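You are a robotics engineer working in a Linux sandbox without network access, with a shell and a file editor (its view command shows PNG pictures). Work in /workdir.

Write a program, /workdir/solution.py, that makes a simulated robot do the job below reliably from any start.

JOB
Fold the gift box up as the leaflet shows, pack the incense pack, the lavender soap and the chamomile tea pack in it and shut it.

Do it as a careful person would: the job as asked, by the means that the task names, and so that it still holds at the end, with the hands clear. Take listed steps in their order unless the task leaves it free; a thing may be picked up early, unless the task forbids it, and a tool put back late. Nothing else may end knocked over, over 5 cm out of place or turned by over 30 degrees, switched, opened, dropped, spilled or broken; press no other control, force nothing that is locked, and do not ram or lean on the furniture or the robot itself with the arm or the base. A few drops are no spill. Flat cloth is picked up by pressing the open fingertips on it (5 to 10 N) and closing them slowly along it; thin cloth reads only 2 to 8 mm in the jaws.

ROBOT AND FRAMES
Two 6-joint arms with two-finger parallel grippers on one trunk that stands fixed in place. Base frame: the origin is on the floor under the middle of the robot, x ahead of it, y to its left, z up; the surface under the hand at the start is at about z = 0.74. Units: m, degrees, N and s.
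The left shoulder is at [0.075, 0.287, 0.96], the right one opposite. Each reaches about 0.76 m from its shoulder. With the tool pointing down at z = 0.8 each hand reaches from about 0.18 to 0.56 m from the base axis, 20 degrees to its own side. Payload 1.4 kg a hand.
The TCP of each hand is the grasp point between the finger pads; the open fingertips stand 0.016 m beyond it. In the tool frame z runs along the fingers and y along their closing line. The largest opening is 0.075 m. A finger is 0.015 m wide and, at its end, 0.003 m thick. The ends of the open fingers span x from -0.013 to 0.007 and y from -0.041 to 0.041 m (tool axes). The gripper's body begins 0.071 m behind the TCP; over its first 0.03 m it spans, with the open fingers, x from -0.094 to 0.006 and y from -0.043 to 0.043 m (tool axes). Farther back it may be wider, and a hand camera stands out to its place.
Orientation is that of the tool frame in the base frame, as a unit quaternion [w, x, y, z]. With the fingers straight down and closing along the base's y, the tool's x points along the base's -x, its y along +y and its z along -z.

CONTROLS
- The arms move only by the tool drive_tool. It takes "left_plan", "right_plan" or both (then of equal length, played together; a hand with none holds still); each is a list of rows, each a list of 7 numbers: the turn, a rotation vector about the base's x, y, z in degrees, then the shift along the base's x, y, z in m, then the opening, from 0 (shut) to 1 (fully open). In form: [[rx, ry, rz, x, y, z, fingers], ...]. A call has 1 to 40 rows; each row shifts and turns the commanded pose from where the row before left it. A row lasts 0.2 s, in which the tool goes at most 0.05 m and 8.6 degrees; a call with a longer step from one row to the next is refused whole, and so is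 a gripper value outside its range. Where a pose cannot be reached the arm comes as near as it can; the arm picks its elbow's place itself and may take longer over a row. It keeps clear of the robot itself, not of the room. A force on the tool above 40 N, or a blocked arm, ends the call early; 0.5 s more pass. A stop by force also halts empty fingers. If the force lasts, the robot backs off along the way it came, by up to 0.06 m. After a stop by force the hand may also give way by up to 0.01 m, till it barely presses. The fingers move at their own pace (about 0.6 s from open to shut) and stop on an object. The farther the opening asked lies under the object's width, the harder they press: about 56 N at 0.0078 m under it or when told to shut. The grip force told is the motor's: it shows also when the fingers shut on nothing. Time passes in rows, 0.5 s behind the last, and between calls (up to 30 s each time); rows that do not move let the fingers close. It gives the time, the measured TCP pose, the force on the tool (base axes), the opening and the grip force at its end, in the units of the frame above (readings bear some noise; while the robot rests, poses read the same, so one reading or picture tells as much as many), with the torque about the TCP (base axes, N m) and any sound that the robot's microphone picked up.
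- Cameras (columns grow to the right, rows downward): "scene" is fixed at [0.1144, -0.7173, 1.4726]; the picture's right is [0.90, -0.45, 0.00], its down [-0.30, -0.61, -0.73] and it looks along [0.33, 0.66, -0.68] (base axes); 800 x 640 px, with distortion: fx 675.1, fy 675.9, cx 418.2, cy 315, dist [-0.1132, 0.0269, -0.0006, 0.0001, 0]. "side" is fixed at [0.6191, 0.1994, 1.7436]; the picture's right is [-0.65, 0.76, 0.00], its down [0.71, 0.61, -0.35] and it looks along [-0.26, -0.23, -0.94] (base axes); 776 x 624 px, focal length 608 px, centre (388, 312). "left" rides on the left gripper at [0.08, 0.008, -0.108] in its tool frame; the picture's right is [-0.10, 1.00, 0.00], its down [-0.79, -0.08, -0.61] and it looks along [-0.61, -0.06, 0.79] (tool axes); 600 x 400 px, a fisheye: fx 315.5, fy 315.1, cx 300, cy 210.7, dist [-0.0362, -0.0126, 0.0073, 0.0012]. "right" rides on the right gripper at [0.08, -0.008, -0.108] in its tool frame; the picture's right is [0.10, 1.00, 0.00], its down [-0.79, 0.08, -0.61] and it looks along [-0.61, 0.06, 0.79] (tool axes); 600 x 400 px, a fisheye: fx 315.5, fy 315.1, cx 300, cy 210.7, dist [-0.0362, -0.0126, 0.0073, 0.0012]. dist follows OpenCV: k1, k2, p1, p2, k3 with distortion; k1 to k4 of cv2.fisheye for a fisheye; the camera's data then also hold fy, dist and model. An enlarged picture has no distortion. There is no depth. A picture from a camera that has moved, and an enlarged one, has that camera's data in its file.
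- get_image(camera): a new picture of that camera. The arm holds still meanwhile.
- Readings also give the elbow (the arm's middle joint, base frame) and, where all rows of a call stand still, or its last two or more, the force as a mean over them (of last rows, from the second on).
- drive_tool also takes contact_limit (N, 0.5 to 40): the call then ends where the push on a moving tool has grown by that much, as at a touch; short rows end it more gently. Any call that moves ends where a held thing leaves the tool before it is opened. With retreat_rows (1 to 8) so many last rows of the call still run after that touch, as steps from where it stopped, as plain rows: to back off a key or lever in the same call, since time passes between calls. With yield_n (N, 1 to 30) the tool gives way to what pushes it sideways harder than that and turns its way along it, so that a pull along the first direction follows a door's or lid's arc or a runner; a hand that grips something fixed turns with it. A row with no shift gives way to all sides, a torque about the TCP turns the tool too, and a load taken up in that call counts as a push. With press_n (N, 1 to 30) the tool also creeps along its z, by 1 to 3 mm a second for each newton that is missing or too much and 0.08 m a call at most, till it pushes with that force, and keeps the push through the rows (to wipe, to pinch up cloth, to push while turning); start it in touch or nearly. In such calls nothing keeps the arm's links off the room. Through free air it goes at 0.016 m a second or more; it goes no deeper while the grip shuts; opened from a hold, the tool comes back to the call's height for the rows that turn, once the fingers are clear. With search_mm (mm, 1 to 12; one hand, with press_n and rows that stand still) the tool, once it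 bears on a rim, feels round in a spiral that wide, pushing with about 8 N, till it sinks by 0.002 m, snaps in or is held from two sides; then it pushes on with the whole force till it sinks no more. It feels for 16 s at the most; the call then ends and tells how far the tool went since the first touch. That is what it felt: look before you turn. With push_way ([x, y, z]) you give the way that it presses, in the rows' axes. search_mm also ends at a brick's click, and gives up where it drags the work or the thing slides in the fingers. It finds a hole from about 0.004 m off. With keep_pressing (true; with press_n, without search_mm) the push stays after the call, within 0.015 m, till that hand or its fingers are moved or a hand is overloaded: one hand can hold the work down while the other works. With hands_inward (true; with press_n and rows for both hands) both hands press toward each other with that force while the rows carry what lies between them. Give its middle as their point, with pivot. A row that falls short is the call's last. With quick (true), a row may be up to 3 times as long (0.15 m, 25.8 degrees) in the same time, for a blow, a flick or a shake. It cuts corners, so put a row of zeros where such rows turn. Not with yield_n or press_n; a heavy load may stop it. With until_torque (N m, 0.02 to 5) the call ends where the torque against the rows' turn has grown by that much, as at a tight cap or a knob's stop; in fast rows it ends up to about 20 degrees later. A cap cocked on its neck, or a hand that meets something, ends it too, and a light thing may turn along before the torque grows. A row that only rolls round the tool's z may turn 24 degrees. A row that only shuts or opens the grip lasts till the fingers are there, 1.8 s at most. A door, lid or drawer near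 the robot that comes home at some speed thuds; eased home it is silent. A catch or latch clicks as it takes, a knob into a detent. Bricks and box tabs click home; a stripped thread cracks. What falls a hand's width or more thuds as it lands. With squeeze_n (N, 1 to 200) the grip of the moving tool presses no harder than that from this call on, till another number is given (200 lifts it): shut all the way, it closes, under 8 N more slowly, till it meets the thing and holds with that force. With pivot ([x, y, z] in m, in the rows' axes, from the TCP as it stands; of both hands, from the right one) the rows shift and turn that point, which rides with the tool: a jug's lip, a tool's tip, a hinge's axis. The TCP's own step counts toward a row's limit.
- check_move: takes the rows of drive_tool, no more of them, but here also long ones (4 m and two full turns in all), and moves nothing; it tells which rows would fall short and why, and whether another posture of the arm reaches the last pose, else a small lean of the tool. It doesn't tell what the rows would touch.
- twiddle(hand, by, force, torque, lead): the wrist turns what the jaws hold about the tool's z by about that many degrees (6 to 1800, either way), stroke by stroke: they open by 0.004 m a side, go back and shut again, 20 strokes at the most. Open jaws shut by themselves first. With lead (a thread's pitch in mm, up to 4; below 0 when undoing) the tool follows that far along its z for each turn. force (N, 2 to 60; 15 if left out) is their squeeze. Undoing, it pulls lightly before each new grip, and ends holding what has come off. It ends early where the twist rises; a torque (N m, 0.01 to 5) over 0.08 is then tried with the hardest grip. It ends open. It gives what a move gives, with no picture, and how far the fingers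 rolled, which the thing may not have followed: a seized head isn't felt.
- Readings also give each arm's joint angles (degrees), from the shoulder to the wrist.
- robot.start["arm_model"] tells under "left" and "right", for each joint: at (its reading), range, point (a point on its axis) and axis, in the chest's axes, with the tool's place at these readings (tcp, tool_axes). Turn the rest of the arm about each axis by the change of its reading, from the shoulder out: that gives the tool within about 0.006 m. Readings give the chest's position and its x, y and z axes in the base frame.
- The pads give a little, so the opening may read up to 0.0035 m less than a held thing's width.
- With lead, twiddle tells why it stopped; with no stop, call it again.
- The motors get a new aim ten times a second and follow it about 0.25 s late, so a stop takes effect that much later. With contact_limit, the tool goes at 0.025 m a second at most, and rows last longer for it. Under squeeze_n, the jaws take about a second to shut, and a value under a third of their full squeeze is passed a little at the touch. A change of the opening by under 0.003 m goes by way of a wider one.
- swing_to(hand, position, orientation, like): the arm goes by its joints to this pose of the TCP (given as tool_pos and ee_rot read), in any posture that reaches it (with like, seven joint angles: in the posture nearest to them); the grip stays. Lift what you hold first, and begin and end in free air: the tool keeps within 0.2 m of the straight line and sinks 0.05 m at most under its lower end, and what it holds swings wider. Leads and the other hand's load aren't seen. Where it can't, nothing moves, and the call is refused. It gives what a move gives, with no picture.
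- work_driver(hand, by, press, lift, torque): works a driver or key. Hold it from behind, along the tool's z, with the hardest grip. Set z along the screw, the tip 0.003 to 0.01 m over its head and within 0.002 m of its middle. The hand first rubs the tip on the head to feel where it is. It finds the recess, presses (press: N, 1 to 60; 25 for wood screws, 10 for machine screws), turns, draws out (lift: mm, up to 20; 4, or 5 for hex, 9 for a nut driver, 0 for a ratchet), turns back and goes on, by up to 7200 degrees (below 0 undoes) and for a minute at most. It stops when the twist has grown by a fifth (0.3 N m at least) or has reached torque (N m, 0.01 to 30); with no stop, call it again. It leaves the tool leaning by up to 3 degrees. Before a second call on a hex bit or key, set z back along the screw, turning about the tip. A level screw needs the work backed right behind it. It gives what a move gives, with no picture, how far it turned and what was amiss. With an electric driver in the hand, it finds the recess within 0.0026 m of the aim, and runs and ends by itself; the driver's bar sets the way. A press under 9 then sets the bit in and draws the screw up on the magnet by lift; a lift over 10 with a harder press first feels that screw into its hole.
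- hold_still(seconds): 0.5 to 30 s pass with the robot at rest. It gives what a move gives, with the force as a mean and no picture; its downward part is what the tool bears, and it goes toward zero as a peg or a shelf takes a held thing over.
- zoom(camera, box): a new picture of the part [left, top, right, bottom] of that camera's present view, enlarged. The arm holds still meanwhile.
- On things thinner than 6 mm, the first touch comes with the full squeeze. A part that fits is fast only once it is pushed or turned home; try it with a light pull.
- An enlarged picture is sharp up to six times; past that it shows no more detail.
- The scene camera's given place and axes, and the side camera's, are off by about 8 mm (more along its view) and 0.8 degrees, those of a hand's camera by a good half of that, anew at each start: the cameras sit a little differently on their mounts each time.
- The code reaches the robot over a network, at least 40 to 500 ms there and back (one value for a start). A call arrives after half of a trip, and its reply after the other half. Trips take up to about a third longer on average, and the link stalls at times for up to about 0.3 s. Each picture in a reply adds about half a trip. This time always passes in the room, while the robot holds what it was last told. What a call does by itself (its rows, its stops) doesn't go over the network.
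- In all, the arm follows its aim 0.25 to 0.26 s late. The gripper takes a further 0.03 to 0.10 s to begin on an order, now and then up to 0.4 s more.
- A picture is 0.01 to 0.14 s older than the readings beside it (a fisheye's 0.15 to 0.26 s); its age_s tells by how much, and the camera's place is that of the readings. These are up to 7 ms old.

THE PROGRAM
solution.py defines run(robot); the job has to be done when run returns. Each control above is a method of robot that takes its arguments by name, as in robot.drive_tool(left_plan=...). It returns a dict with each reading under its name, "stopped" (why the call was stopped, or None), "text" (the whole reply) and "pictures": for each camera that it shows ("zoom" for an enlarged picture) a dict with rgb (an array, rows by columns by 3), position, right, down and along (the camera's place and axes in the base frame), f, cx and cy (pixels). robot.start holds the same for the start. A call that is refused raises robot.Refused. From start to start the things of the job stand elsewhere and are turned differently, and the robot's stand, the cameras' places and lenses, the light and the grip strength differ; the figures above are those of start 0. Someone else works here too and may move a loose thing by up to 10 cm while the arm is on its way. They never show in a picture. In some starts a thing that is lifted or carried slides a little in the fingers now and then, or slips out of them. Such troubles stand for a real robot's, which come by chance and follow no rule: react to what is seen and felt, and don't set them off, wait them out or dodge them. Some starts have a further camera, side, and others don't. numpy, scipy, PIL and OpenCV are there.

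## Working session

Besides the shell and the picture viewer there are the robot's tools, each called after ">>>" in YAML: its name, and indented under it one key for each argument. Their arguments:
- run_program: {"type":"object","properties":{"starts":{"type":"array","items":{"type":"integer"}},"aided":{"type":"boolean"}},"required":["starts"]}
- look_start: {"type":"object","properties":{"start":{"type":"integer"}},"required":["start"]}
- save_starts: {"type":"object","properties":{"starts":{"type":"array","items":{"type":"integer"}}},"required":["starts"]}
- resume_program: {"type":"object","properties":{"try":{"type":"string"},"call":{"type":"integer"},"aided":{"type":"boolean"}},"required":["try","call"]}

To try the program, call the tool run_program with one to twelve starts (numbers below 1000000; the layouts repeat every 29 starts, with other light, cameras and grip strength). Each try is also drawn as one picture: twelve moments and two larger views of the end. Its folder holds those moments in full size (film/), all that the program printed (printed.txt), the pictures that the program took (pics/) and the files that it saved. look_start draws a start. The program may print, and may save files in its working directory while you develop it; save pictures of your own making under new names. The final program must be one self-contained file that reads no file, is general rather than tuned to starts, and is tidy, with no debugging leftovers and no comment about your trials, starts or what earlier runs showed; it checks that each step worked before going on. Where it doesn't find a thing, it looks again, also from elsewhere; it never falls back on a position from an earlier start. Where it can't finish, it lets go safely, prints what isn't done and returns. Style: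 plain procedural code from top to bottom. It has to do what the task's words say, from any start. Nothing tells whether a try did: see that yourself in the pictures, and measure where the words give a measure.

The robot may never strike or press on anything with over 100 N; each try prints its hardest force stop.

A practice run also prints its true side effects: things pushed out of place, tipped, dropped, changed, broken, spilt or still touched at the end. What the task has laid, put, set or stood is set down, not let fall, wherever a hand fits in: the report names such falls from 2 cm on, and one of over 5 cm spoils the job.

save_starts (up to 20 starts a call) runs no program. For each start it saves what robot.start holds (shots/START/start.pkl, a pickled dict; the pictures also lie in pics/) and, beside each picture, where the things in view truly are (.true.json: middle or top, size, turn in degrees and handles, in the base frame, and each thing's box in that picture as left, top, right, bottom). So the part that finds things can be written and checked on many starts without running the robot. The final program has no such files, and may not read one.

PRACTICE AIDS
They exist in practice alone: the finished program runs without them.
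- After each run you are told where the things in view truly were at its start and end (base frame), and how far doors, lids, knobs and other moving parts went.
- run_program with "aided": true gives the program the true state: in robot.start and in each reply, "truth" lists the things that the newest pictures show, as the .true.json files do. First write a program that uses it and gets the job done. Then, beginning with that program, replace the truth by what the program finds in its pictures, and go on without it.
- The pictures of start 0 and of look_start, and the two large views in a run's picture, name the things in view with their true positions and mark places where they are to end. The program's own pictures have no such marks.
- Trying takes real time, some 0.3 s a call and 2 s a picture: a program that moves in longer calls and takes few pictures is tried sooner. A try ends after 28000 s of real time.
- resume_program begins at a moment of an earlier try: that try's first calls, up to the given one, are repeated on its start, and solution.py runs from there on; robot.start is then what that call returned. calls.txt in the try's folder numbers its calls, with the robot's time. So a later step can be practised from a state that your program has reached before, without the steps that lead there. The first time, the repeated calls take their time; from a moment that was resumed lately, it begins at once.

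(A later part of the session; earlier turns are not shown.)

```bash
cd /workdir; cat fin/1_model.py | sed -n 1,162p; sed -n 290,302p fin/4_box.py
```

```text
"""Folds the gift box up from its flat blank, packs the three things in it and shuts it.

Lengths are in mm, angles in degrees. The box frame has its origin on the table under the middle of the box's floor,
X across the box and away from the robot, Y toward the lid and Z up. The steps are written for a lid that lies to the
robot's left; where it lies to the right, all readings, pictures and orders are mirrored.
"""
import re
from collections import namedtuple
from contextlib import suppress
from itertools import product
from types import SimpleNamespace

import cv2
import numpy as np
from scipy.ndimage import maximum_filter1d
from scipy.optimize import least_squares, minimize
from scipy.spatial.transform import Rotation

TABLE = 740.0
CARD = 2.8
X, Y, Z = np.eye(3)
SIDE = {'left': 1, 'right': -1}
ITEMS = {'incense pack': (130, 30, 20), 'lavender soap': (75, 46, 20), 'chamomile tea pack': (80, 50, 21)}

Pose = namedtuple('Pose', 'p R grip')

link = SimpleNamespace()
arms = {hand: SimpleNamespace() for hand in SIDE}
box = SimpleNamespace()
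items = {}


class Mishap(Exception):
    """A step did not go as planned."""


def check(condition, complaint):
    if not condition:
        raise Mishap(complaint)


# ---------------------------------------------------------------- geometry

def turn(vector):
    """Rotation matrix of a rotation vector in degrees."""
    return cv2.Rodrigues(np.radians(np.array(vector, float)))[0]


def turn_of(R):
    return np.degrees(Rotation.from_matrix(R).as_rotvec())


def norm(v):
    return np.linalg.norm(v, axis=-1)


def unit(v):
    return v / (norm(v)[..., None] + 1e-9)


def heading(v):
    return np.degrees(np.arctan2(v[1], v[0]))


def both_halves(half):
    """An outline that is symmetric in X, from its half at X > 0."""
    return half + [(-x, y) for x, y in half[::-1]]


def blank_panels():
    """name: (parent, a point on the crease, the axis about which it folds up, its outline in the flat blank).
    The names that end in + lie at X > 0, those in - at X < 0."""
    panels = {
        'floor': (None, (0, 0), Z, both_halves([(91.6, -81.5), (91.6, 81.5)])),
        'front': ('floor', (0, -81.5), -X, both_halves([(93, -131), (93, -81.5)])),
        'top': ('front', (0, -129.6), -X, both_halves([(89, -136.5), (89, -129.6)])),
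        'inner': ('top', (0, -136.5), -X, both_halves([(86.3, -183.3), (89, -136.5)])),
        'back': ('floor', (0, 81.5), X, both_halves([(91.4, 81.5), (91.4, 130.8)])),
        'lid': ('back', (0, 129.6), X, both_halves([(88.2, 129.6), (88.2, 284)])),
        'flap': ('lid', (0, 282.5), X, both_halves([(82.5, 282.5), (71, 324)])),
    }
    for s in (1, -1):
        side = named('side', s)
        for name, parent, point, axis, outline in (
                ('side', 'floor', (91.6, 0), -s * Y, [(91.6, -79), (139.8, -79), (139.8, 79), (91.6, 79)]),
                ('ear', side, (0, -78.3), -X, [(95, -78.3), (95, -138.7), (128.2, -138.7), (138, -118), (138, -78.3)]),
                ('rear', side, (0, 78.3), X, [(95, 78.3), (138, 78.3), (138, 114.5), (128.1, 134.4), (95, 134.4)]),
                ('tab', 'inner', (0, 0), Z, [(33, -183.3), (33, -186.3), (68, -186.3), (68, -183.3)]),
                ('wing', 'lid', (87.2, 0), -s * Y, [(87.2, 136.5), (96, 138.4), (103.6, 143.2), (116.6, 159.4),
                                                    (127.5, 180.5), (127.5, 262), (87.2, 277)])):
            panels[named(name, s)] = (parent, (s * point[0], point[1]), axis, [(s * x, y) for x, y in outline][::s])
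    return panels


def named(kind, s):
    return kind + ('+' if s > 0 else '-')


PANELS = blank_panels()


def panel_frames(angles):
    """For each panel (R, t), which carry a point of the flat blank to its place in the box frame."""
    frames = {None: (np.eye(3), CARD / 2 * Z)}
    for name, (parent, point, axis, _) in PANELS.items():
        R, t = frames[parent]
        fold, point = turn(axis * angles.get(name, 0)), np.array([*point, 0.0])
        frames[name] = (R @ fold, t + R @ (point - fold @ point))
    return frames


def stacked_frames(angles):
    frames = panel_frames(angles)
    return np.array([frames[name][0] for name in PANELS]), np.array([frames[name][1] for name in PANELS])


def points_round(outline, spacing):
    """Points along a closed outline, with its corners."""
    corners = np.array(outline, float)
    return np.vstack([np.linspace(a, b, int(norm(b - a) / spacing) + 1, endpoint=False)
                      for a, b in zip(corners, np.roll(corners, -1, 0))])


def cuboid(size, centre, yaw):
    rim = points_round(both_halves([(size[0] / 2, -size[1] / 2), (size[0] / 2, size[1] / 2)]), 45)
    return np.vstack([np.c_[rim, np.full(len(rim), z)] for z in (-size[2] / 2, size[2] / 2)]) @ turn(yaw * Z).T + centre


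def shoulder(hand):
    return np.array([60.0, 300 * SIDE[hand], 960])


def joint_margin(hand, pose):
    """How far (degrees) the arm's tightest joint stays from its limit at this pose (base frame); below 0 out of reach."""
    wrist = pose.p - pose.R @ [44, 0, 166.3] - shoulder(hand)
    swing = turn(heading(wrist) * Z)
    along = swing.T @ pose.R[:, 2]
    pitch, lean = np.degrees([np.arctan2(-along[0], -along[2]), np.arcsin(along[1])])
    reach = swing.T @ wrist - 20 * X + turn(pitch * Y) @ (74 * Z)
    upper, fore = 264, np.hypot(245, 60)
    cosine = (reach @ reach - upper ** 2 - fore ** 2) / (2 * upper * fore)
    if cosine > 1:
        return upper + fore - norm(reach) - 12
    bend = np.arccos(max(cosine, -1))
    lift = np.degrees(np.arctan2(reach[0], reach[2]) - np.arctan2(fore * np.sin(bend), upper + fore * np.cos(bend)))
    elbow = np.degrees(bend - np.arctan2(245, 60))
    roll = heading((swing @ turn(pitch * Y) @ turn(lean * X)).T @ -pose.R[:, 0])
    return min(88 - abs(lift), 85 - abs(elbow), 88 - abs(pitch - lift - elbow + 90), 88 - abs(lean), 118 - abs(roll),
               np.degrees(bend) - 12)


def hand_balls(pose):
    """The hand's bulk as balls round the camera, the motor, the fingers and their sliders: their centres and radii."""
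    fingers = [(x, s * (y + pose.grip / 2), z, 14) for s in (1, -1) for x, y, z in ((-12, -5, -5), (-84, 10, -58), (-7, 10, -62))]
    balls = np.array([(82, 0, -120, 30), (-44, 0, -100, 45), *fingers])
    return pose.p + balls[:, :3] @ pose.R.T, balls[:, 3]


def at_ease(hand, pose, above=45):
    """Whether the arm reaches this pose (base frame) and so much room above it, clear of the robot's own stand."""
    centres, radii = hand_balls(pose)
    return (centres[:, 0] - radii).min() > 177 and min(joint_margin(hand, shifted(pose, up * Z)) for up in (0, above)) > 6
    drag_box(*EAR_PLACE, near=20)
    if min(box.angles[name] for name in ('ear+', 'ear-', 'rear-')) < 80:
        go('left', tip_at([0, 150, 120], aim(135, -15), 60), tip_at([55, 240, 80], holder_axes('left'), 60))
        hold_down('left', 55, 240, 7)
        for name, away, skew, entry in (('ear+', False, 0, tip_at([60, -130, 100], aim(200), 40)),
                                        ('ear-', True, 15, tip_at([0, -110, 90], aim(170), 40)),
                                        ('rear-', True, 0, tip_at([-70, 40, 90], aim(250), 40))):
            if box.angles[name] < 80:
                fold_ear('right', name, away, skew, entry)
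    go('right', tip_at([-20, -60, 100], aim(180), 40), tip_at([0, -140, 80], holder_axes('right')))
    hold_down('right', 0, -150, 7)
    if measured('left').p[2] < 60:
        lift_off('left')
```

```bash
cd /workdir; for s in 91 94; do echo "=== $s"; awk '/== fold and lock the front wall 0/{p=1} p' runs/074_start$s/log.txt | cut -c1-190 | head -90; done
```

```text
=== 91
835 == fold and lock the front wall 0
840 look#81 r n234 b0.01 d -5,2,5 t 1,-3,0 lag -2,1,-2 front-1(-1) top0(1) est 391,-106,12 true 396,-107,13
847 look#82 r n62 b0.01 d 0,-2,-2 t 1,1,-1 lag 2,0,2 side+86(89) side-85(88) est 398,-109,12 true 396,-107,13
851 jaws r w1.7 tip 92,-43,22 e -1,-1,-2 F 0,1,0 | 
866 jaws r w40.0 tip 91,-44,24 e -2,-2,0 F -1,-1,-1 | front21 ear+87
873 look#83 r n226 b0.00 d 4,1,3 t -1,-1,1 lag 0,1,-2 front20(21) top-0(1) est 397,-109,13 true 395,-110,13
873 FORCED front 9
881 bear -7 l w0.1 tip 8,8,13 e 8,-15,30 F -3,4,8 | 
881 bear -7 l w0.1 tip 8,8,13 e 8,-15,30 F -3,4,8 | 
882 look#84 r n201 b0.01 d -6,14,0 t 0,0,0 lag 0,0,-1 est 397,-111,12 true 404,-122,13
898 low r w30.3 tip 7,-68,5 e 6,8,11 F -1,0,7 | side-90 ear-90 front90 top98 inner56 ear+90
904 !! FORCED
904 == fold and lock the front wall 1
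906 jaws r w31.9 tip 11,-89,3 e 5,3,3 F 0,0,1 | front88 top78 inner83
912 >> heard: thud
930 find_box [843, 848] est 380,-124,11 true 388,-128,11
936 look#89 r n209 b0.00 d -8,9,2 t 0,-1,0 lag -1,0,3 est 380,-124,11 true 388,-128,11
944 look#90 r n212 b0.01 d 0,0,2 t 0,-1,0 lag 0,-3,-1 est 390,-131,11 true 388,-128,11
950 look#91 r n208 b0.00 d 0,-1,1 t 0,-1,0 lag 1,1,2 est 389,-131,11 true 388,-128,11
956 look#92 l n190 b0.00 d 5,5,0 t 0,0,1 lag 1,-4,3 est 388,-130,11 true 388,-128,11
956 drag [-2.4 25.9] 0 [('l', '15,300,0', 139, '1,-1,-10'), ('r', '-15,-45,0', -161, '1,0,-10')]
960   s0 l w0.0 tip 19,301,0 e 4,1,5 F 0,-1,4 | side-88 ear-88 front45 top56 inner48 ear+88
960   s0 r w0.0 tip -12,-47,5 e 3,-2,10 F -1,0,7 | 
962   s1 l w0.0 tip 22,324,1 e 11,-14,5 F 1,-2,3 | 
962   s1 r w0.0 tip -13,-22,5 e 5,-16,11 F 0,-3,6 | 
963   s2 10,340,0 l w0.0 tip 15,339,1 e 13,-12,5 F 2,-2,3 | 
963   s2 -18,-5,0 r w0.0 tip -15,-7,5 e 8,-14,11 F -1,-2,5 | 
968 look#93 r n198 b0.00 d -2,3,0 t 0,0,0 lag 3,1,-1 est 381,-105,11 true 381,-101,12
974 look#94 r n206 b0.01 d 0,-1,1 t 0,-1,0 lag 1,0,-1 front48(45) top52(56) est 383,-107,11 true 381,-101,12
981 bear -6 l w0.0 tip 8,10,11 e 8,-13,28 F -2,2,8 | 
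981 bear -6 l w0.0 tip 8,10,11 e 8,-13,28 F -2,2,8 | 
982 look#95 r n188 b0.01 d -7,14,1 t 0,0,0 lag 0,0,-1 est 384,-106,11 true 391,-114,12
996 low r w45.2 tip 5,-80,22 e 5,-5,28 F -2,-6,18 | side-91 ear-134 front53 top27 inner96 ear+134
1004 jaws r w45.2 tip 5,-79,23 e 5,-1,20 F -4,-3,12 | ear-142 front56 side+92 ear+142
1004 !! the inner wall did not come down
1004 == fold and lock the front wall 2
1005 jaws r w61.2 tip 8,-93,5 e 1,-1,6 F -1,-1,2 | side-88 ear-89 front52 top43 inner56 ear+88
1029 find_box [1196, 1198] est 388,-115,11 true 391,-115,12
1035 look#100 r n194 b0.01 d -3,3,3 t 0,0,0 lag 0,0,0 est 388,-115,11 true 391,-115,12
1043 look#101 r n207 b0.01 d 0,-1,2 t 0,0,0 lag 1,1,3 est 392,-117,11 true 391,-115,12
1050 look#102 r n206 b0.00 d 0,-1,2 t 0,-1,0 lag -1,-2,2 est 391,-116,11 true 391,-115,12
1055 look#103 l n157 b0.00 d 4,5,0 t 1,0,0 lag 2,2,2 est 390,-115,11 true 391,-115,12
1055 drag [-7.1 11.6] 0 [('l', '15,300,0', 139, '1,-1,-10'), ('r', '-15,-45,0', -161, '1,0,-10')]
1060   s0 l w0.0 tip 16,302,0 e 1,2,5 F -1,1,5 | front49
1060   s0 r w0.1 tip -15,-45,5 e 1,-1,11 F -1,0,8 | 
1061   s1 l w0.0 tip 17,310,2 e 12,-13,5 F 1,-1,3 | 
1061   s1 r w0.1 tip -17,-36,6 e 13,-14,11 F 3,-2,6 | 
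1062   s2 5,324,0 l w0.0 tip 10,323,2 e 15,-11,6 F 1,-2,2 | 
1062   s2 -30,-21,0 r w0.1 tip -22,-23,6 e 18,-13,12 F 2,-4,6 | 
1067 look#104 r n187 b0.01 d -3,-1,0 t 0,0,-1 lag 0,-1,-3 est 381,-105,11 true 383,-101,12
1073 look#105 r n192 b0.02 d -1,1,2 t 0,-1,0 lag 1,0,-1 front51(49) top25(44) est 383,-103,12 true 383,-101,12
1080 bear -6 l w0.0 tip 8,10,11 e 8,-13,27 F -2,3,8 | 
1080 bear -6 l w0.0 tip 8,10,11 e 8,-13,27 F -2,3,8 | 
1081 look#106 r n209 b0.01 d -7,14,1 t 0,0,0 lag 1,0,-1 est 385,-104,11 true 391,-113,12
1095 low r w44.9 tip 4,-76,27 e 4,-1,33 F -3,-5,17 | side-92 ear-134 front60 top18 inner104 ear+135
1103 jaws r w44.9 tip 6,-68,27 e 6,9,24 F -3,-3,14 | 
1103 !! the inner wall did not come down
1103 == fold and lock the front wall 3
1104 jaws r w61.0 tip 9,-91,5 e 3,0,7 F 1,0,2 | side-88 ear-89 front52 top33 inner61 ear+88
1128 find_box [751, 751] est 384,-97,11 true 392,-105,12
1134 look#111 r n206 b0.01 d -7,13,2 t 0,-1,0 lag -1,-3,3 est 384,-97,11 true 392,-105,12
1142 look#112 r n205 b0.00 d 0,-1,2 t 0,-1,0 lag 3,-1,-1 est 393,-109,11 true 392,-105,12
1148 look#113 r n207 b0.01 d 1,-2,2 t 0,-1,0 lag 1,0,2 est 393,-108,11 true 392,-105,12
1154 look#114 l n130 b0.00 d 3,2,-1 t 2,-1,0 lag 1,4,-1 est 391,-106,12 true 392,-105,12
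1154 drag [-9.9  3.5] -1 [('l', '93,303,0', -180, '3,0,-9')]
1159   s0 l w0.0 tip 96,303,0 e 3,1,7 F -1,1,7 | 
1160   s1 l w0.0 tip 93,302,2 e 18,-3,7 F 3,0,4 | 
1161   s2 74,306,0 l w0.0 tip 79,304,2 e 19,-4,8 F 2,0,1 | 
1166 look#115 r n190 b0.00 d -12,5,0 t 0,0,-2 lag 0,-1,-3 est 381,-105,11 true 391,-106,13
1171 look#116 r n245 b0.02 d -1,0,3 t -1,-1,1 lag 0,1,0 front50(52) top21(34) est 390,-107,13 true 391,-106,13
1179 bear -5 l w0.0 tip 7,8,11 e 7,-16,28 F -2,3,8 | 
1179 bear -5 l w0.0 tip 7,8,11 e 7,-16,28 F -2,3,8 | 
1180 look#117 r n226 b0.01 d -8,18,1 t 0,0,0 lag 0,0,0 est 393,-107,12 true 402,-121,13
1194 low r w44.5 tip 6,-85,7 e 6,-9,13 F 0,-4,8 | inner79
1201 jaws r w44.4 tip 6,-81,8 e 6,-2,5 F -1,-1,3 | 
1201 !! the inner wall did not come down
1201 == let go 0
1203 jaws r w60.0 tip 14,-98,3 e 6,-2,6 F -1,0,2 | inner61
1213 END 682 calls {'side-': 88, 'rear-': 86, 'ear-': 88, 'back': 0, 'front': 52, 'wing-': 0, 'top': 34, 'inner': 61, 'side+': 91, 'lid': 0, 'rear+': 85, 'ear+': 88, 'flap': 0, 'wing+': 1}
=== 94
678 == fold and lock the front wall 0
683 look#61 r n220 b0.01 d -10,-2,2 t -1,-1,-1 lag 0,0,-2 front-1(-1) top0(1) est 379,-111,11 true 392,-105,13
690 look#62 r n61 b0.02 d 0,3,0 t 2,1,0 lag 0,-1,1 side+84(89) side-87(89) est 391,-105,13 true 392,-105,13
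694 jaws r w2.1 tip 94,-42,25 e 1,0,1 F 0,-1,1 | front-0 side+91
710 jaws r w40.0 tip 93,-42,26 e 0,-1,2 F -2,-1,1 | front24 side+89 ear+88
717 look#63 r n227 b0.01 d 0,-5,4 t -2,-1,1 lag 2,1,-2 front24(24) top0(1) est 392,-109,13 true 393,-105,13
717 FORCED front 8
725 bear -1 l w0.4 tip 5,11,6 e 4,-13,23 F -2,3,7 | 
725 bear -1 l w0.4 tip 5,11,6 e 4,-13,23 F -2,3,7 | 
726 look#64 r n178 b0.01 d -5,12,1 t 0,0,0 lag 1,0,-1 est 393,-105,12 true 400,-114,13
744 !! FORCED
744 == fold and lock the front wall 1
754 >> heard: thud
772 find_box [830, 807] est 368,-148,9 true 368,-148,10
778 look#69 r n177 b0.00 d 0,2,2 t 0,0,-1 lag 1,-1,0 est 368,-148,9 true 368,-148,10
786 look#70 r n176 b0.01 d 0,1,2 t 0,0,0 lag 1,0,0 est 368,-150,10 true 368,-148,10
792 look#71 r n193 b0.01 d 1,0,1 t 0,0,0 lag 2,-1,1 est 368,-151,10 true 368,-148,10
799 look#72 l n102 b0.00 d -2,-4,-1 t 3,-2,1 lag 1,-1,2 est 367,-151,10 true 368,-148,10
799 drag [21.3 42.6] 1 [('l', '15,300,0', 140, '1,-1,-10'), ('r', '-15,-45,0', -160, '1,0,-10')]
804   s0 l w0.1 tip 15,299,1 e 1,-1,5 F 0,0,5 | ear-87 front49 top56 inner30
804   s0 r w0.0 tip -14,-44,4 e 1,1,9 F -2,-1,8 | 
806   s1 l w0.1 tip 39,349,0 e 3,-7,4 F 1,-1,3 | 
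806   s1 r w0.0 tip 2,-10,4 e -11,-18,10 F -4,-4,7 | 
808   s2 35,356,0 l w0.1 tip 38,354,0 e 6,-8,4 F 1,0,3 | 
808   s2 14,10,0 r w0.0 tip 6,-2,4 e -16,-26,10 F -4,-6,8 | 
813 look#73 r n187 b0.01 d 6,10,0 t 0,0,0 lag 0,0,-2 est 381,-105,11 true 378,-113,11
817 look#74 l n104 b0.01 d -1,-1,0 t 0,0,0 lag -1,0,1 est 378,-116,11 true 378,-113,11
817 drag [ 5.1 10. ] 0 [('l', '15,300,0', 139, '1,-1,-10'), ('r', '-15,-45,0', -161, '1,0,-10')]
821   s0 l w0.1 tip 15,300,1 e 1,0,5 F -2,1,5 | 
821   s0 r w0.0 tip -15,-44,4 e 0,1,9 F -2,-1,7 | 
823   s1 l w0.1 tip 20,309,1 e -1,-13,5 F -1,-2,3 | 
823   s1 r w0.0 tip -11,-36,4 e -8,-12,10 F -3,-3,6 | 
824   s2 22,323,0 l w0.1 tip 24,320,1 e 1,-14,5 F 0,-3,2 | 
824   s2 -3,-23,0 r w0.0 tip -6,-27,4 e -9,-14,10 F -3,-3,7 | 
829 look#75 r n196 b0.01 d -1,-3,0 t 0,0,0 lag -1,0,-1 est 381,-105,11 true 382,-99,11
836 look#76 r n232 b0.01 d -2,0,1 t -1,-1,0 lag -1,2,-1 front51(48) top54(56) est 382,-102,11 true 382,-99,11
844 bear -4 l w0.1 tip 7,9,9 e 7,-15,26 F -2,3,7 | 
844 bear -4 l w0.1 tip 7,9,9 e 7,-15,26 F -2,3,7 | 
845 look#77 r n203 b0.01 d -7,15,0 t 0,0,0 lag -1,1,-1 est 383,-102,11 true 392,-112,11
854 STOP stopped in row 4 (right hand): the held thing left the tool; the commanded 
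861 low r w30.4 tip 3,-74,4 e 3,2,10 F 0,-1,6 | front45 top51 inner28
874 jaws r w7.4 tip 7,-68,23 e 7,10,20 F -1,1,13 | front74 top11 inner13
874 !! the inner wall did not come down
874 == fold and lock the front wall 2
876 jaws r w24.1 tip 12,-87,11 e 5,5,10 F 0,0,5 | front50 top33 inner25
902 find_box [1143, 1142] est 390,-91,10 true 388,-87,11
908 look#82 r n184 b0.01 d 1,0,2 t 0,0,-1 lag 2,0,2 est 390,-91,10 true 388,-87,11
916 look#83 r n188 b0.01 d 0,0,2 t 0,0,0 lag 1,0,1 est 389,-91,10 true 388,-87,11
923 look#84 r n190 b0.01 d 1,-1,1 t 0,0,0 lag 2,0,1 est 388,-90,11 true 388,-87,11
929 look#85 l n104 b0.00 d 6,5,2 t 0,1,1 lag 0,3,-2 est 388,-89,10 true 388,-87,11
929 drag [ -9.7 -14.5] 1 [('l', '114,284,0', -110, '1,3,-9')]
935   s0 l w0.1 tip 113,285,2 e 0,1,9 F -3,1,7 | 
937   s1 l w0.1 tip 110,280,2 e 14,19,8 F 2,3,6 | 
939   s2 96,260,0 l w0.1 tip 102,263,2 e 17,19,8 F 2,4,5 | 
943 look#86 r n185 b0.01 d -2,-1,0 t 0,0,1 lag 0,1,-3 est 381,-105,11 true 384,-102,11
949 look#87 r n201 b0.01 d -2,0,2 t -1,0,0 lag 1,0,0 front51(50) top25(34) est 384,-104,10 true 384,-102,11
957 bear -7 l w0.1 tip 10,9,12 e 9,-15,29 F -5,8,14 | 
957 bear -7 l w0.1 tip 10,9,12 e 9,-15,29 F -5,8,14 | 
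958 look#88 r n188 b0.01 d -8,19,0 t 0,0,0 lag 1,0,0 est 385,-104,11 true 396,-118,11
973 low r w32.5 tip 4,-89,5 e 3,-12,11 F 1,-4,6 | front56 top39 inner38
981 jaws r w32.1 tip 2,-83,6 e 2,-5,3 F 1,0,1 | 
981 !! the inner wall did not come down
981 == fold and lock the front wall 3
983 jaws r w47.8 tip 10,-103,3 e 2,-5,3 F 1,-1,0 | front54 inner32
1008 find_box [765, 761] est 399,-106,5 true 398,-110,7
1014 look#93 r n187 b0.01 d 1,8,2 t 0,0,-1 lag 0,-2,1 est 399,-106,5 true 398,-110,7
1022 look#94 r n186 b0.01 d 0,-1,2 t 0,0,0 lag 1,-1,2 est 397,-113,6 true 398,-110,7
1029 look#95 r n191 b0.01 d 1,-1,1 t 0,0,0 lag 1,-1,1 est 397,-112,6 true 398,-110,7
1035 look#96 l n122 b0.00 d 5,5,2 t 0,1,1 lag 0,3,-1 est 397,-112,6 true 398,-110,7
1035 drag [-15.    8.2] 5 [('l', '93,303,0', -180, '3,0,-9')]
1040   s0 l w0.0 tip 93,304,3 e 0,1,10 F -4,1,9 | front51 inner30
1042   s1 l w0.0 tip 71,309,6 e 30,-8,11 F 4,-1,2 | 
1044   s2 40,317,0 l w0.0 tip 47,314,6 e 31,-9,11 F 4,-1,1 | 
1049 look#97 r n185 b0.00 d -11,12,0 t 0,0,-1 lag -1,-1,-3 est 381,-105,11 true 392,-113,12
1053 look#98 l n98 b0.00 d 0,2,0 t 0,0,0 lag 1,3,-3 est 391,-114,12 true 392,-113,12
1053 drag [-8. 11.] -1 [('l', '15,300,0', 138, '1,-1,-10'), ('r', '-15,-45,0', -162, '1,0,-10')]
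1057   s0 l w0.0 tip 16,300,3 e 1,0,8 F -2,1,9 | 
1057   s0 r w0.2 tip -14,-45,4 e 1,0,10 F -2,0,5 | 
1059   s1 l w0.0 tip 19,307,4 e 7,-17,8 F 0,-4,8 | 
1059   s1 r w0.2 tip -17,-36,5 e 15,-13,10 F 2,-3,4 | 
1060   s2 12,324,0 l w0.0 tip 20,317,5 e 13,-21,9 F 0,-3,6 | 
1060   s2 -33,-23,0 r w0.2 tip -24,-22,5 e 20,-10,10 F 2,-3,4 | 
1065 look#99 r n192 b0.01 d -1,2,0 t 0,0,1 lag 0,0,-2 est 381,-105,11 true 383,-102,11
1071 look#100 r n211 b0.00 d -2,0,2 t 0,0,0 lag 0,0,0 front50(47) top55(37) est 383,-107,10 true 383,-102,11
1079 bear -7 l w0.0 tip 8,10,12 e 8,-15,29 F -2,6,14 | front46 top37
1079 bear -7 l w0.0 tip 8,10,12 e 8,-15,29 F -2,6,14 | 
1080 look#101 r n184 b0.01 d -8,16,0 t 0,0,0 lag 0,0,0 est 384,-106,11 true 394,-116,11
1095 low r w31.4 tip 3,-90,5 e 3,-13,11 F 0,-4,6 | front54 inner40
1104 jaws r w2.2 tip 5,-72,26 e 5,6,23 F 2,1,12 | side-87 ear-89 front86 top-4 inner9
1104 !! the inner wall did not come down
```

```bash
cd /workdir; for s in 88; do echo "=== $s"; awk '/== fold and lock the front wall 0/{p=1} p' runs/074_start$s/log.txt | cut -c1-200 | head -70; done; for s in 87; do echo "=== $s"; awk '/== fold the far side up 0/{p=1} p' runs/074_start$s/log.txt | cut -c1-180 | head -120; done
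```

```text
=== 88
774 == fold and lock the front wall 0
779 look#70 r n231 b0.01 d 2,4,2 t 1,-1,1 lag 0,1,-2 front-0(-0) top-0(-0) est 383,-113,10 true 379,-115,11
787 look#71 r n55 b0.02 d 4,-11,-1 t -2,0,-1 lag 0,0,0 side+85(90) side-85(88) est 385,-118,9 true 379,-115,11
791 jaws r w1.9 tip 93,-42,25 e 1,0,1 F 0,0,2 | 
807 jaws r w40.1 tip 91,-43,25 e -1,-1,1 F -2,-1,0 | front22
814 look#72 r n223 b0.01 d -1,7,2 t 1,0,1 lag 0,1,-2 front22(22) top-0(1) est 378,-110,10 true 377,-116,11
814 FORCED front 10
823 bear 3 l w0.0 tip 5,15,2 e 5,-9,19 F -2,5,7 | 
824 bear 0 l w0.0 tip 6,13,2 e 6,-11,22 F -1,4,7 | 
825 look#73 r n194 b0.01 d -4,12,0 t 0,0,0 lag 0,0,-1 est 383,-119,9 true 383,-126,11
840 STOP stopped in row 5 (right hand): the force on the tool passed its limit at 40
842 !! the arm met something
842 == fold and lock the front wall 1
842 STOP stopped in row 3 (right hand): the held thing left the tool; the commanded 
872 find_box [773, 773] est 370,-126,11 true 373,-122,11
876 !! FORCED
876 == fold and lock the front wall 2
898 find_box [1025, 1029] est 372,-125,12 true 373,-122,11
904 look#82 r n194 b0.01 d -3,-5,1 t 0,0,2 lag 2,-3,0 est 372,-125,12 true 373,-122,11
912 look#83 r n191 b0.01 d 0,-1,1 t 0,0,0 lag 1,0,0 est 377,-121,10 true 373,-122,11
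919 look#84 r n217 b0.01 d 0,0,2 t 0,-1,0 lag 1,-1,1 est 377,-120,10 true 373,-122,11
925 look#85 l n100 b0.01 d 7,4,1 t -3,-1,-1 lag 1,2,-1 est 377,-120,10 true 373,-122,11
925 drag [ 6.2 14. ] 1 [('l', '15,300,0', 140, '1,-1,-10'), ('r', '-15,-45,0', -160, '1,0,-10')]
930   s0 l w0.0 tip 15,300,3 e 0,0,7 F -1,0,8 | front51 ear-88 top54 inner28 ear+88
930   s0 r w0.0 tip -14,-45,5 e 1,0,10 F -3,0,8 | 
931   s1 l w0.0 tip 19,306,3 e 3,-21,7 F -1,-4,6 | 
931   s1 r w0.0 tip -11,-37,5 e -9,-17,11 F -2,-3,9 | 
933   s2 16,328,0 l w0.0 tip 24,318,3 e 10,-26,7 F 0,-4,6 | 
933   s2 -2,-19,0 r w0.0 tip -4,-24,5 e -9,-18,11 F -3,-3,9 | 
938 look#86 r n208 b0.00 d 1,-2,0 t 0,0,1 lag -1,-2,-3 est 381,-105,11 true 378,-106,11
944 look#87 r n219 b0.01 d 0,5,2 t 1,-1,1 lag 0,0,-1 front51(50) top25(54) est 382,-104,10 true 378,-106,11
952 bear 1 l w0.0 tip 7,16,4 e 6,-9,21 F -2,2,7 | 
952 bear 1 l w0.0 tip 7,16,4 e 6,-9,21 F -2,2,7 | 
953 look#88 r n186 b0.01 d -4,8,0 t 0,0,0 lag 0,0,0 est 385,-110,9 true 383,-114,11
962 STOP stopped in row 4 (right hand): the held thing left the tool; the commanded 
968 low r w30.3 tip 3,-73,5 e 3,3,11 F 2,-1,9 | front46 top52 inner27
976 jaws r w2.7 tip 3,-62,25 e 3,15,22 F -1,2,14 | front85 top-3 inner9
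976 !! the inner wall did not come down
976 == fold and lock the front wall 3
976 STOP stopped in row 1 (right hand): the force on the tool passed its limit at 40
979 jaws r w19.5 tip 7,-80,14 e 3,6,15 F -2,0,10 | front56 top28 inner22
984 STOP stopped in row 4 (right hand): the held thing left the tool; the commanded 
1006 find_box [675, 677] est 370,-102,10 true 373,-92,10
1011 look#93 r n193 b0.02 d -7,-12,0 t 0,0,2 lag 2,0,2 est 370,-102,10 true 373,-92,10
1020 look#94 r n188 b0.02 d 0,0,0 t 0,0,0 lag 1,0,1 est 378,-90,9 true 373,-92,10
1027 look#95 r n216 b0.01 d 0,-2,1 t 0,0,0 lag 1,-1,1 est 379,-91,9 true 373,-92,10
1033 look#96 l n107 b0.00 d 8,-1,1 t 0,-1,-1 lag 1,1,2 est 378,-89,9 true 373,-92,10
1033 drag [  0.8 -16.7] 2 [('l', '0,340,0', -137, '0,3,-9')]
1038   s0 l w0.0 tip 1,339,3 e 1,-1,7 F -1,1,6 | front51
1040   s1 l w0.0 tip -3,328,4 e 8,16,7 F 1,5,5 | 
1042   s2 -12,311,0 l w0.0 tip -12,312,4 e 7,14,7 F 1,4,4 | 
1047 look#97 r n216 b0.00 d 3,2,0 t 0,0,1 lag -2,-1,-2 est 381,-105,11 true 375,-106,11
1053 look#98 r n222 b0.01 d 2,2,2 t 1,0,1 lag 1,1,-1 front49(47) top25(27) est 381,-108,10 true 375,-106,11
1060 bear 1 l w0.0 tip 4,16,3 e 4,-9,20 F -1,4,6 | front47 inner24
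1060 bear 1 l w0.0 tip 4,16,3 e 4,-9,20 F -1,4,6 | 
1062 look#99 r n191 b0.01 d -4,8,0 t 0,0,0 lag 0,0,0 est 382,-111,9 true 380,-114,11
1076 low r w30.4 tip 5,-64,5 e 5,12,11 F -1,1,6 | front88 ear-90 top81 inner73
1084 jaws r w8.3 tip 5,-74,8 e 5,4,4 F -1,0,2 | front90 top74 inner106
1085 jaws r w12.2 tip 5,-75,8 e 5,3,4 F 1,-1,2 | 
1089 jaws r w8.5 tip -1,-76,12 e -1,2,-3 F 1,1,0 | 
1090 jaws r w9.3 tip 0,-76,13 e 0,2,-2 F 0,0,0 | 
1093 stroke r w9.3 tip 0,-76,9 e 0,2,22 F -4,-1,14 | 
1095 jaws r w9.4 tip 1,-76,6 e 1,2,19 F -3,0,12 | top77 inner103
1096 jaws r w13.1 tip 2,-78,6 e 2,1,19 F -4,-1,12 | 
1104 look#100 r n74 b0.02 d 4,-27,-1 t -3,0,0 lag 0,-1,-1 est 382,-111,9 true 382,-121,10
1104 !! the front wall sprang out
1104 == let go 0
1116 END 607 calls {'lid': 0, 'wing+': 0, 'back': 0, 'flap': 0, 'wing-': 1, 'rear+': 85, 'side-': 89, 'rear-': 85, 'front': 90, 'ear-': 90, 'top': 77, 'inner': 102, 'ear+': 90, 'side+': 89}
=== 87
110 == fold the far side up 0
115 look#22 l n176 b0.00 d -1,-3,1 t 0,0,-1 lag 2,-2,2 est 364,-58,32 true 364,-56,33
121 look#23 r n173 b0.00 d 4,4,0 t -1,0,1 lag -1,-2,2 est 364,-54,33 true 364,-56,33
121 drag [-39.2 -18.5] -18 [('r', '104,-165,0', -180, '3,0,-9')]
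125   s0 r w0.0 tip 107,-167,-1 e 3,-2,10 F -1,0,4 | 
128   s1 r w0.0 tip 16,-203,-2 e 17,0,6 F 3,-1,1 | 
130   s2 -2,-203,0 r w0.0 tip 2,-203,-1 e 17,-1,6 F 3,-1,1 | 
135 look#24 l n179 b0.00 d 19,-25,0 t 0,0,-9 lag 0,0,-1 est 341,-91,15 true 341,-70,24
138 look#25 r n196 b0.00 d 0,-1,0 t 0,0,0 lag 1,0,-1 est 342,-68,24 true 341,-70,24
138 drag [-10.2 -20.1] -9 [('r', '104,-165,0', -180, '3,0,-9')]
143   s0 r w0.0 tip 107,-164,-1 e 3,1,8 F -1,1,4 | 
145   s1 r w0.0 tip 72,-193,-2 e 17,4,6 F 2,2,-1 | 
146   s2 55,-197,0 r w0.0 tip 58,-198,-2 e 17,2,6 F 2,0,0 | 
151 look#26 l n181 b0.00 d 19,-20,0 t 0,0,-6 lag 1,0,-1 est 341,-91,15 true 335,-76,21
155 look#27 r n195 b0.00 d 0,0,0 t 0,0,0 lag 2,1,-1 est 335,-74,21 true 335,-76,21
155 drag [ -0.7 -17.6] -6 [('l', '70,260,0', 129, '1,-1,-10'), ('r', '-37,-160,0', -171, '1,0,-10')]
159   s0 l w0.1 tip 73,260,3 e 3,0,6 F -1,1,5 | 
159   s0 r w0.0 tip -36,-162,3 e 2,-2,7 F -1,1,6 | 
161   s1 l w0.1 tip 85,245,3 e -20,20,8 F -3,3,6 | 
161   s1 r w0.0 tip -46,-175,3 e 19,5,7 F 3,1,4 | 
163   s2 106,224,0 l w0.1 tip 105,226,2 e -17,18,7 F -4,3,6 | 
163   s2 -66,-181,0 r w0.0 tip -61,-184,3 e 20,2,6 F 2,1,2 | 
168 look#28 l n183 b0.00 d -1,5,0 t 0,0,0 lag 2,1,0 est 341,-91,15 true 343,-96,15
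177 look#29 r n77 b0.01 d -7,0,2 t -1,0,0 lag 1,3,1 est 342,-95,15 true 343,-96,15
182 look#30 r n70 b0.00 d 0,-2,0 t 0,0,0 lag 0,-2,3 est 348,-97,14 true 343,-96,15
185 down r w42.6 tip 118,-155,0 e 0,-2,9 F -2,1,3 | 
191 look#31 r n71 b0.01 d 0,2,0 t 0,0,0 lag 2,-1,1 est 348,-97,14 true 343,-96,15
196 down r w42.7 tip 114,-141,0 e 1,-1,8 F 0,0,3 | 
196 height 0.14
198 jaws r w33.3 tip 116,-141,0 e 3,-2,8 F -1,0,2 | 
206 look#32 l n115 b0.01 d 0,2,0 t 1,0,-3 lag 1,0,4 side--0(0) side+59(51) est 348,-97,14 true 340,-99,16
212 jaws l w2.5 tip 95,40,29 e -8,-2,9 F 2,-1,1 | side+58
214 jaws r w40.7 tip 111,-141,15 e 5,-2,5 F 0,0,0 | side+61 front-2
219 look#33 l n76 b0.00 d 16,0,0 t 0,1,-2 lag -9,-2,8 side+68(62) est 353,-96,14 true 339,-103,18
223 FORCED slip side+ 4 7
229 !! the panel side+ slid out of the fingers
229 == fold the far side up 1
230 jaws l w32.2 tip 77,37,22 e 4,-5,7 F 0,0,2 | side+71 front-0
256 find_box [794, 796] est 323,-99,17 true 324,-98,17
262 look#38 r n159 b0.00 d -1,2,1 t -1,0,1 lag 1,0,1 est 323,-99,17 true 324,-98,17
271 look#39 l n149 b0.01 d 0,-4,1 t 0,0,0 lag 2,0,3 side+15(59) est 325,-101,16 true 324,-98,17
277 look#40 l n168 b0.00 d 2,-5,0 t 0,0,-1 lag 1,-3,2 est 325,-101,16 true 324,-98,17
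282 look#41 r n139 b0.00 d 3,3,-1 t -1,-1,1 lag 2,-2,-2 est 325,-96,17 true 324,-98,17
282 drag [17.1 -0.2] -2 [('r', '-104,-165,0', 90, '-3,0,-9')]
288   s0 r w0.0 tip -105,-167,3 e -1,-2,5 F 0,0,6 | side+59
290   s1 r w0.0 tip -94,-163,3 e -13,-1,6 F -2,0,1 | 
291   s2 -80,-162,0 r w0.0 tip -79,-161,3 e -10,0,6 F -2,1,2 | 
296 look#42 l n162 b0.01 d 23,-3,0 t 0,0,-3 lag 0,3,-2 est 341,-91,15 true 327,-95,18
302 look#43 r n143 b0.00 d -1,0,0 t 0,0,0 lag 0,-2,-1 est 328,-93,18 true 327,-95,18
302 drag [13.3 -2.1] -3 [('l', '15,160,0', 132, '1,-1,-10'), ('r', '-15,-160,0', -168, '1,0,-10')]
305   s0 l w0.0 tip 15,159,3 e 0,-1,8 F -1,1,7 | 
305   s0 r w0.0 tip -15,-160,2 e 0,0,7 F -1,0,4 | 
307   s1 l w0.0 tip 29,158,3 e -21,3,9 F -4,0,7 | 
307   s1 r w0.0 tip -13,-161,3 e -12,2,8 F -2,1,5 | 
308   s2 51,155,0 l w0.0 tip 46,155,3 e -21,2,9 F -4,2,7 | 
308   s2 0,-163,0 r w0.0 tip -6,-162,3 e -15,2,8 F -4,1,6 | 
313 look#44 l n166 b0.00 d 0,1,0 t 0,0,0 lag 1,0,-3 est 341,-91,15 true 343,-92,16
322 look#45 r n44 b0.09 d -6,-2,1 t -1,1,-1 lag -1,0,3 est 343,-91,15 true 343,-92,16
327 look#46 r n38 b0.11 d -1,0,0 t 0,0,0 lag -1,-1,0 est 346,-92,16 true 343,-92,16
333 down r w43.3 tip 120,-154,-2 e 1,-1,6 F -3,0,2 | 
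339 look#47 r n37 b0.12 d 0,1,0 t 0,0,0 lag 0,0,3 est 346,-92,16 true 343,-92,16
344 down r w43.3 tip 115,-141,0 e 1,0,7 F -3,0,3 | ear+-3
344 height 2.47
348 look#48 r n36 b0.12 d 0,1,0 t 0,0,0 lag -3,0,-4 est 346,-92,16 true 343,-92,16
354 down r w43.3 tip 114,-141,0 e 0,1,9 F -3,0,4 | 
354 height 2.36
360 look#49 r n36 b0.12 d 0,0,0 t 0,0,0 lag 1,0,3 est 346,-92,16 true 343,-92,16
365 down r w43.2 tip 114,-143,-2 e 1,0,5 F -1,1,2 | 
365 height -0.11
368 jaws r w1.9 tip 112,-141,-1 e -1,1,6 F -3,1,3 | back-2 side+89
368 !! the ear slid out of the fingers
368 == fold the far side up 2
369 jaws r w17.7 tip 110,-142,-2 e -3,1,6 F -3,1,2 | back-0 side+60 ear+-1
396 find_box [1144, 1144] est 358,-84,12 true 359,-79,12
402 look#54 r n153 b0.00 d -2,-1,1 t -1,0,1 lag -1,0,0 est 358,-84,12 true 359,-79,12
411 look#55 l n143 b0.01 d 1,-6,1 t 0,0,0 lag 3,2,1 side+11(59) est 361,-83,11 true 359,-79,12
417 look#56 l n166 b0.00 d 3,-7,0 t 0,0,-1 lag -2,-1,1 est 361,-83,11 true 359,-79,12
422 look#57 r n193 b0.00 d 3,4,0 t 0,-1,0 lag 1,2,1 est 360,-77,12 true 359,-79,12
422 drag [-21.2 -10.1] 3 [('l', '93,303,0', -180, '3,0,-9'), ('r', '104,-165,0', -180, '3,0,-9')]
427   s0 l w0.2 tip 95,303,-1 e 2,0,4 F -2,1,5 | ear+1
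427   s0 r w0.1 tip 105,-164,-2 e 1,1,7 F 0,0,5 | 
429   s1 l w0.2 tip 56,297,0 e 14,0,4 F 4,-1,0 | 
429   s1 r w0.1 tip 102,-166,-2 e 20,4,5 F 3,1,1 | 
430   s2 41,297,0 l w0.2 tip 45,295,-1 e 14,-2,3 F 2,-1,2 | 
430   s2 81,-170,0 r w0.1 tip 87,-170,-2 e 22,3,5 F 3,1,2 | 
436 look#58 l n168 b0.00 d 0,-2,0 t 0,0,0 lag 1,0,-1 est 341,-91,15 true 341,-91,15
445 look#59 r n40 b0.01 d 12,-2,2 t 1,3,-2 lag 1,1,2 est 340,-90,15 true 341,-91,15
450 look#60 r n35 b0.01 d -8,-2,0 t -1,-1,0 lag -1,-2,-5 est 323,-101,17 true 341,-91,15
455 down r w43.0 tip 118,-154,3 e 3,-1,12 F -2,1,5 | 
461 look#61 r n37 b0.01 d 1,0,0 t 0,0,0 lag -1,-1,-2 est 323,-101,17 true 341,-91,15
467 down r w43.0 tip 113,-139,3 e 1,-1,10 F -2,-2,4 | 
467 height -0.18
469 jaws r w1.7 tip 108,-138,2 e -4,1,10 F -2,-2,4 | side+90
469 !! the ear slid out of the fingers
469 == fold the far side up 3
470 jaws r w18.3 tip 123,-136,0 e 3,0,10 F -1,0,4 | side+65 ear+4
497 find_box [701, 702] est 334,-89,15 true 337,-89,15
503 look#66 r n150 b0.00 d -3,4,1 t -1,0,1 lag 3,-2,1 est 334,-89,15 true 337,-89,15
512 look#67 l n151 b0.01 d 0,-6,1 t 0,0,0 lag 0,-1,2 side+12(59) est 340,-93,14 true 337,-89,15
518 look#68 l n166 b0.00 d 3,-6,0 t 0,0,-1 lag -1,-1,1 est 340,-93,14 true 337,-89,15
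527 look#69 r n31 b0.02 d 15,2,1 t 0,3,-2 lag -1,-1,1 est 337,-87,15 true 337,-89,15
532 look#70 r n36 b0.01 d -6,-1,0 t 0,0,0 lag 1,-2,-4 est 319,-99,17 true 337,-89,15
537 down r w43.1 tip 119,-153,2 e 2,0,10 F -1,-1,4 | side+59 ear+1
543 look#71 r n34 b0.01 d -1,0,0 t 0,0,0 lag 0,2,0 est 319,-99,17 true 337,-89,15
543 !! the box is not as it was thought to be
543 == let go 0
556 END 354 calls {'wing+': 0, 'rear+': -1, 'lid': 0, 'back': 0, 'side-': 1, 'flap': 0, 'ear-': 1, 'side+': 59, 'front': 0, 'rear-': 1, 'top': 0, 'inner': 0, 'ear+': 1, 'wing-': 1}
```

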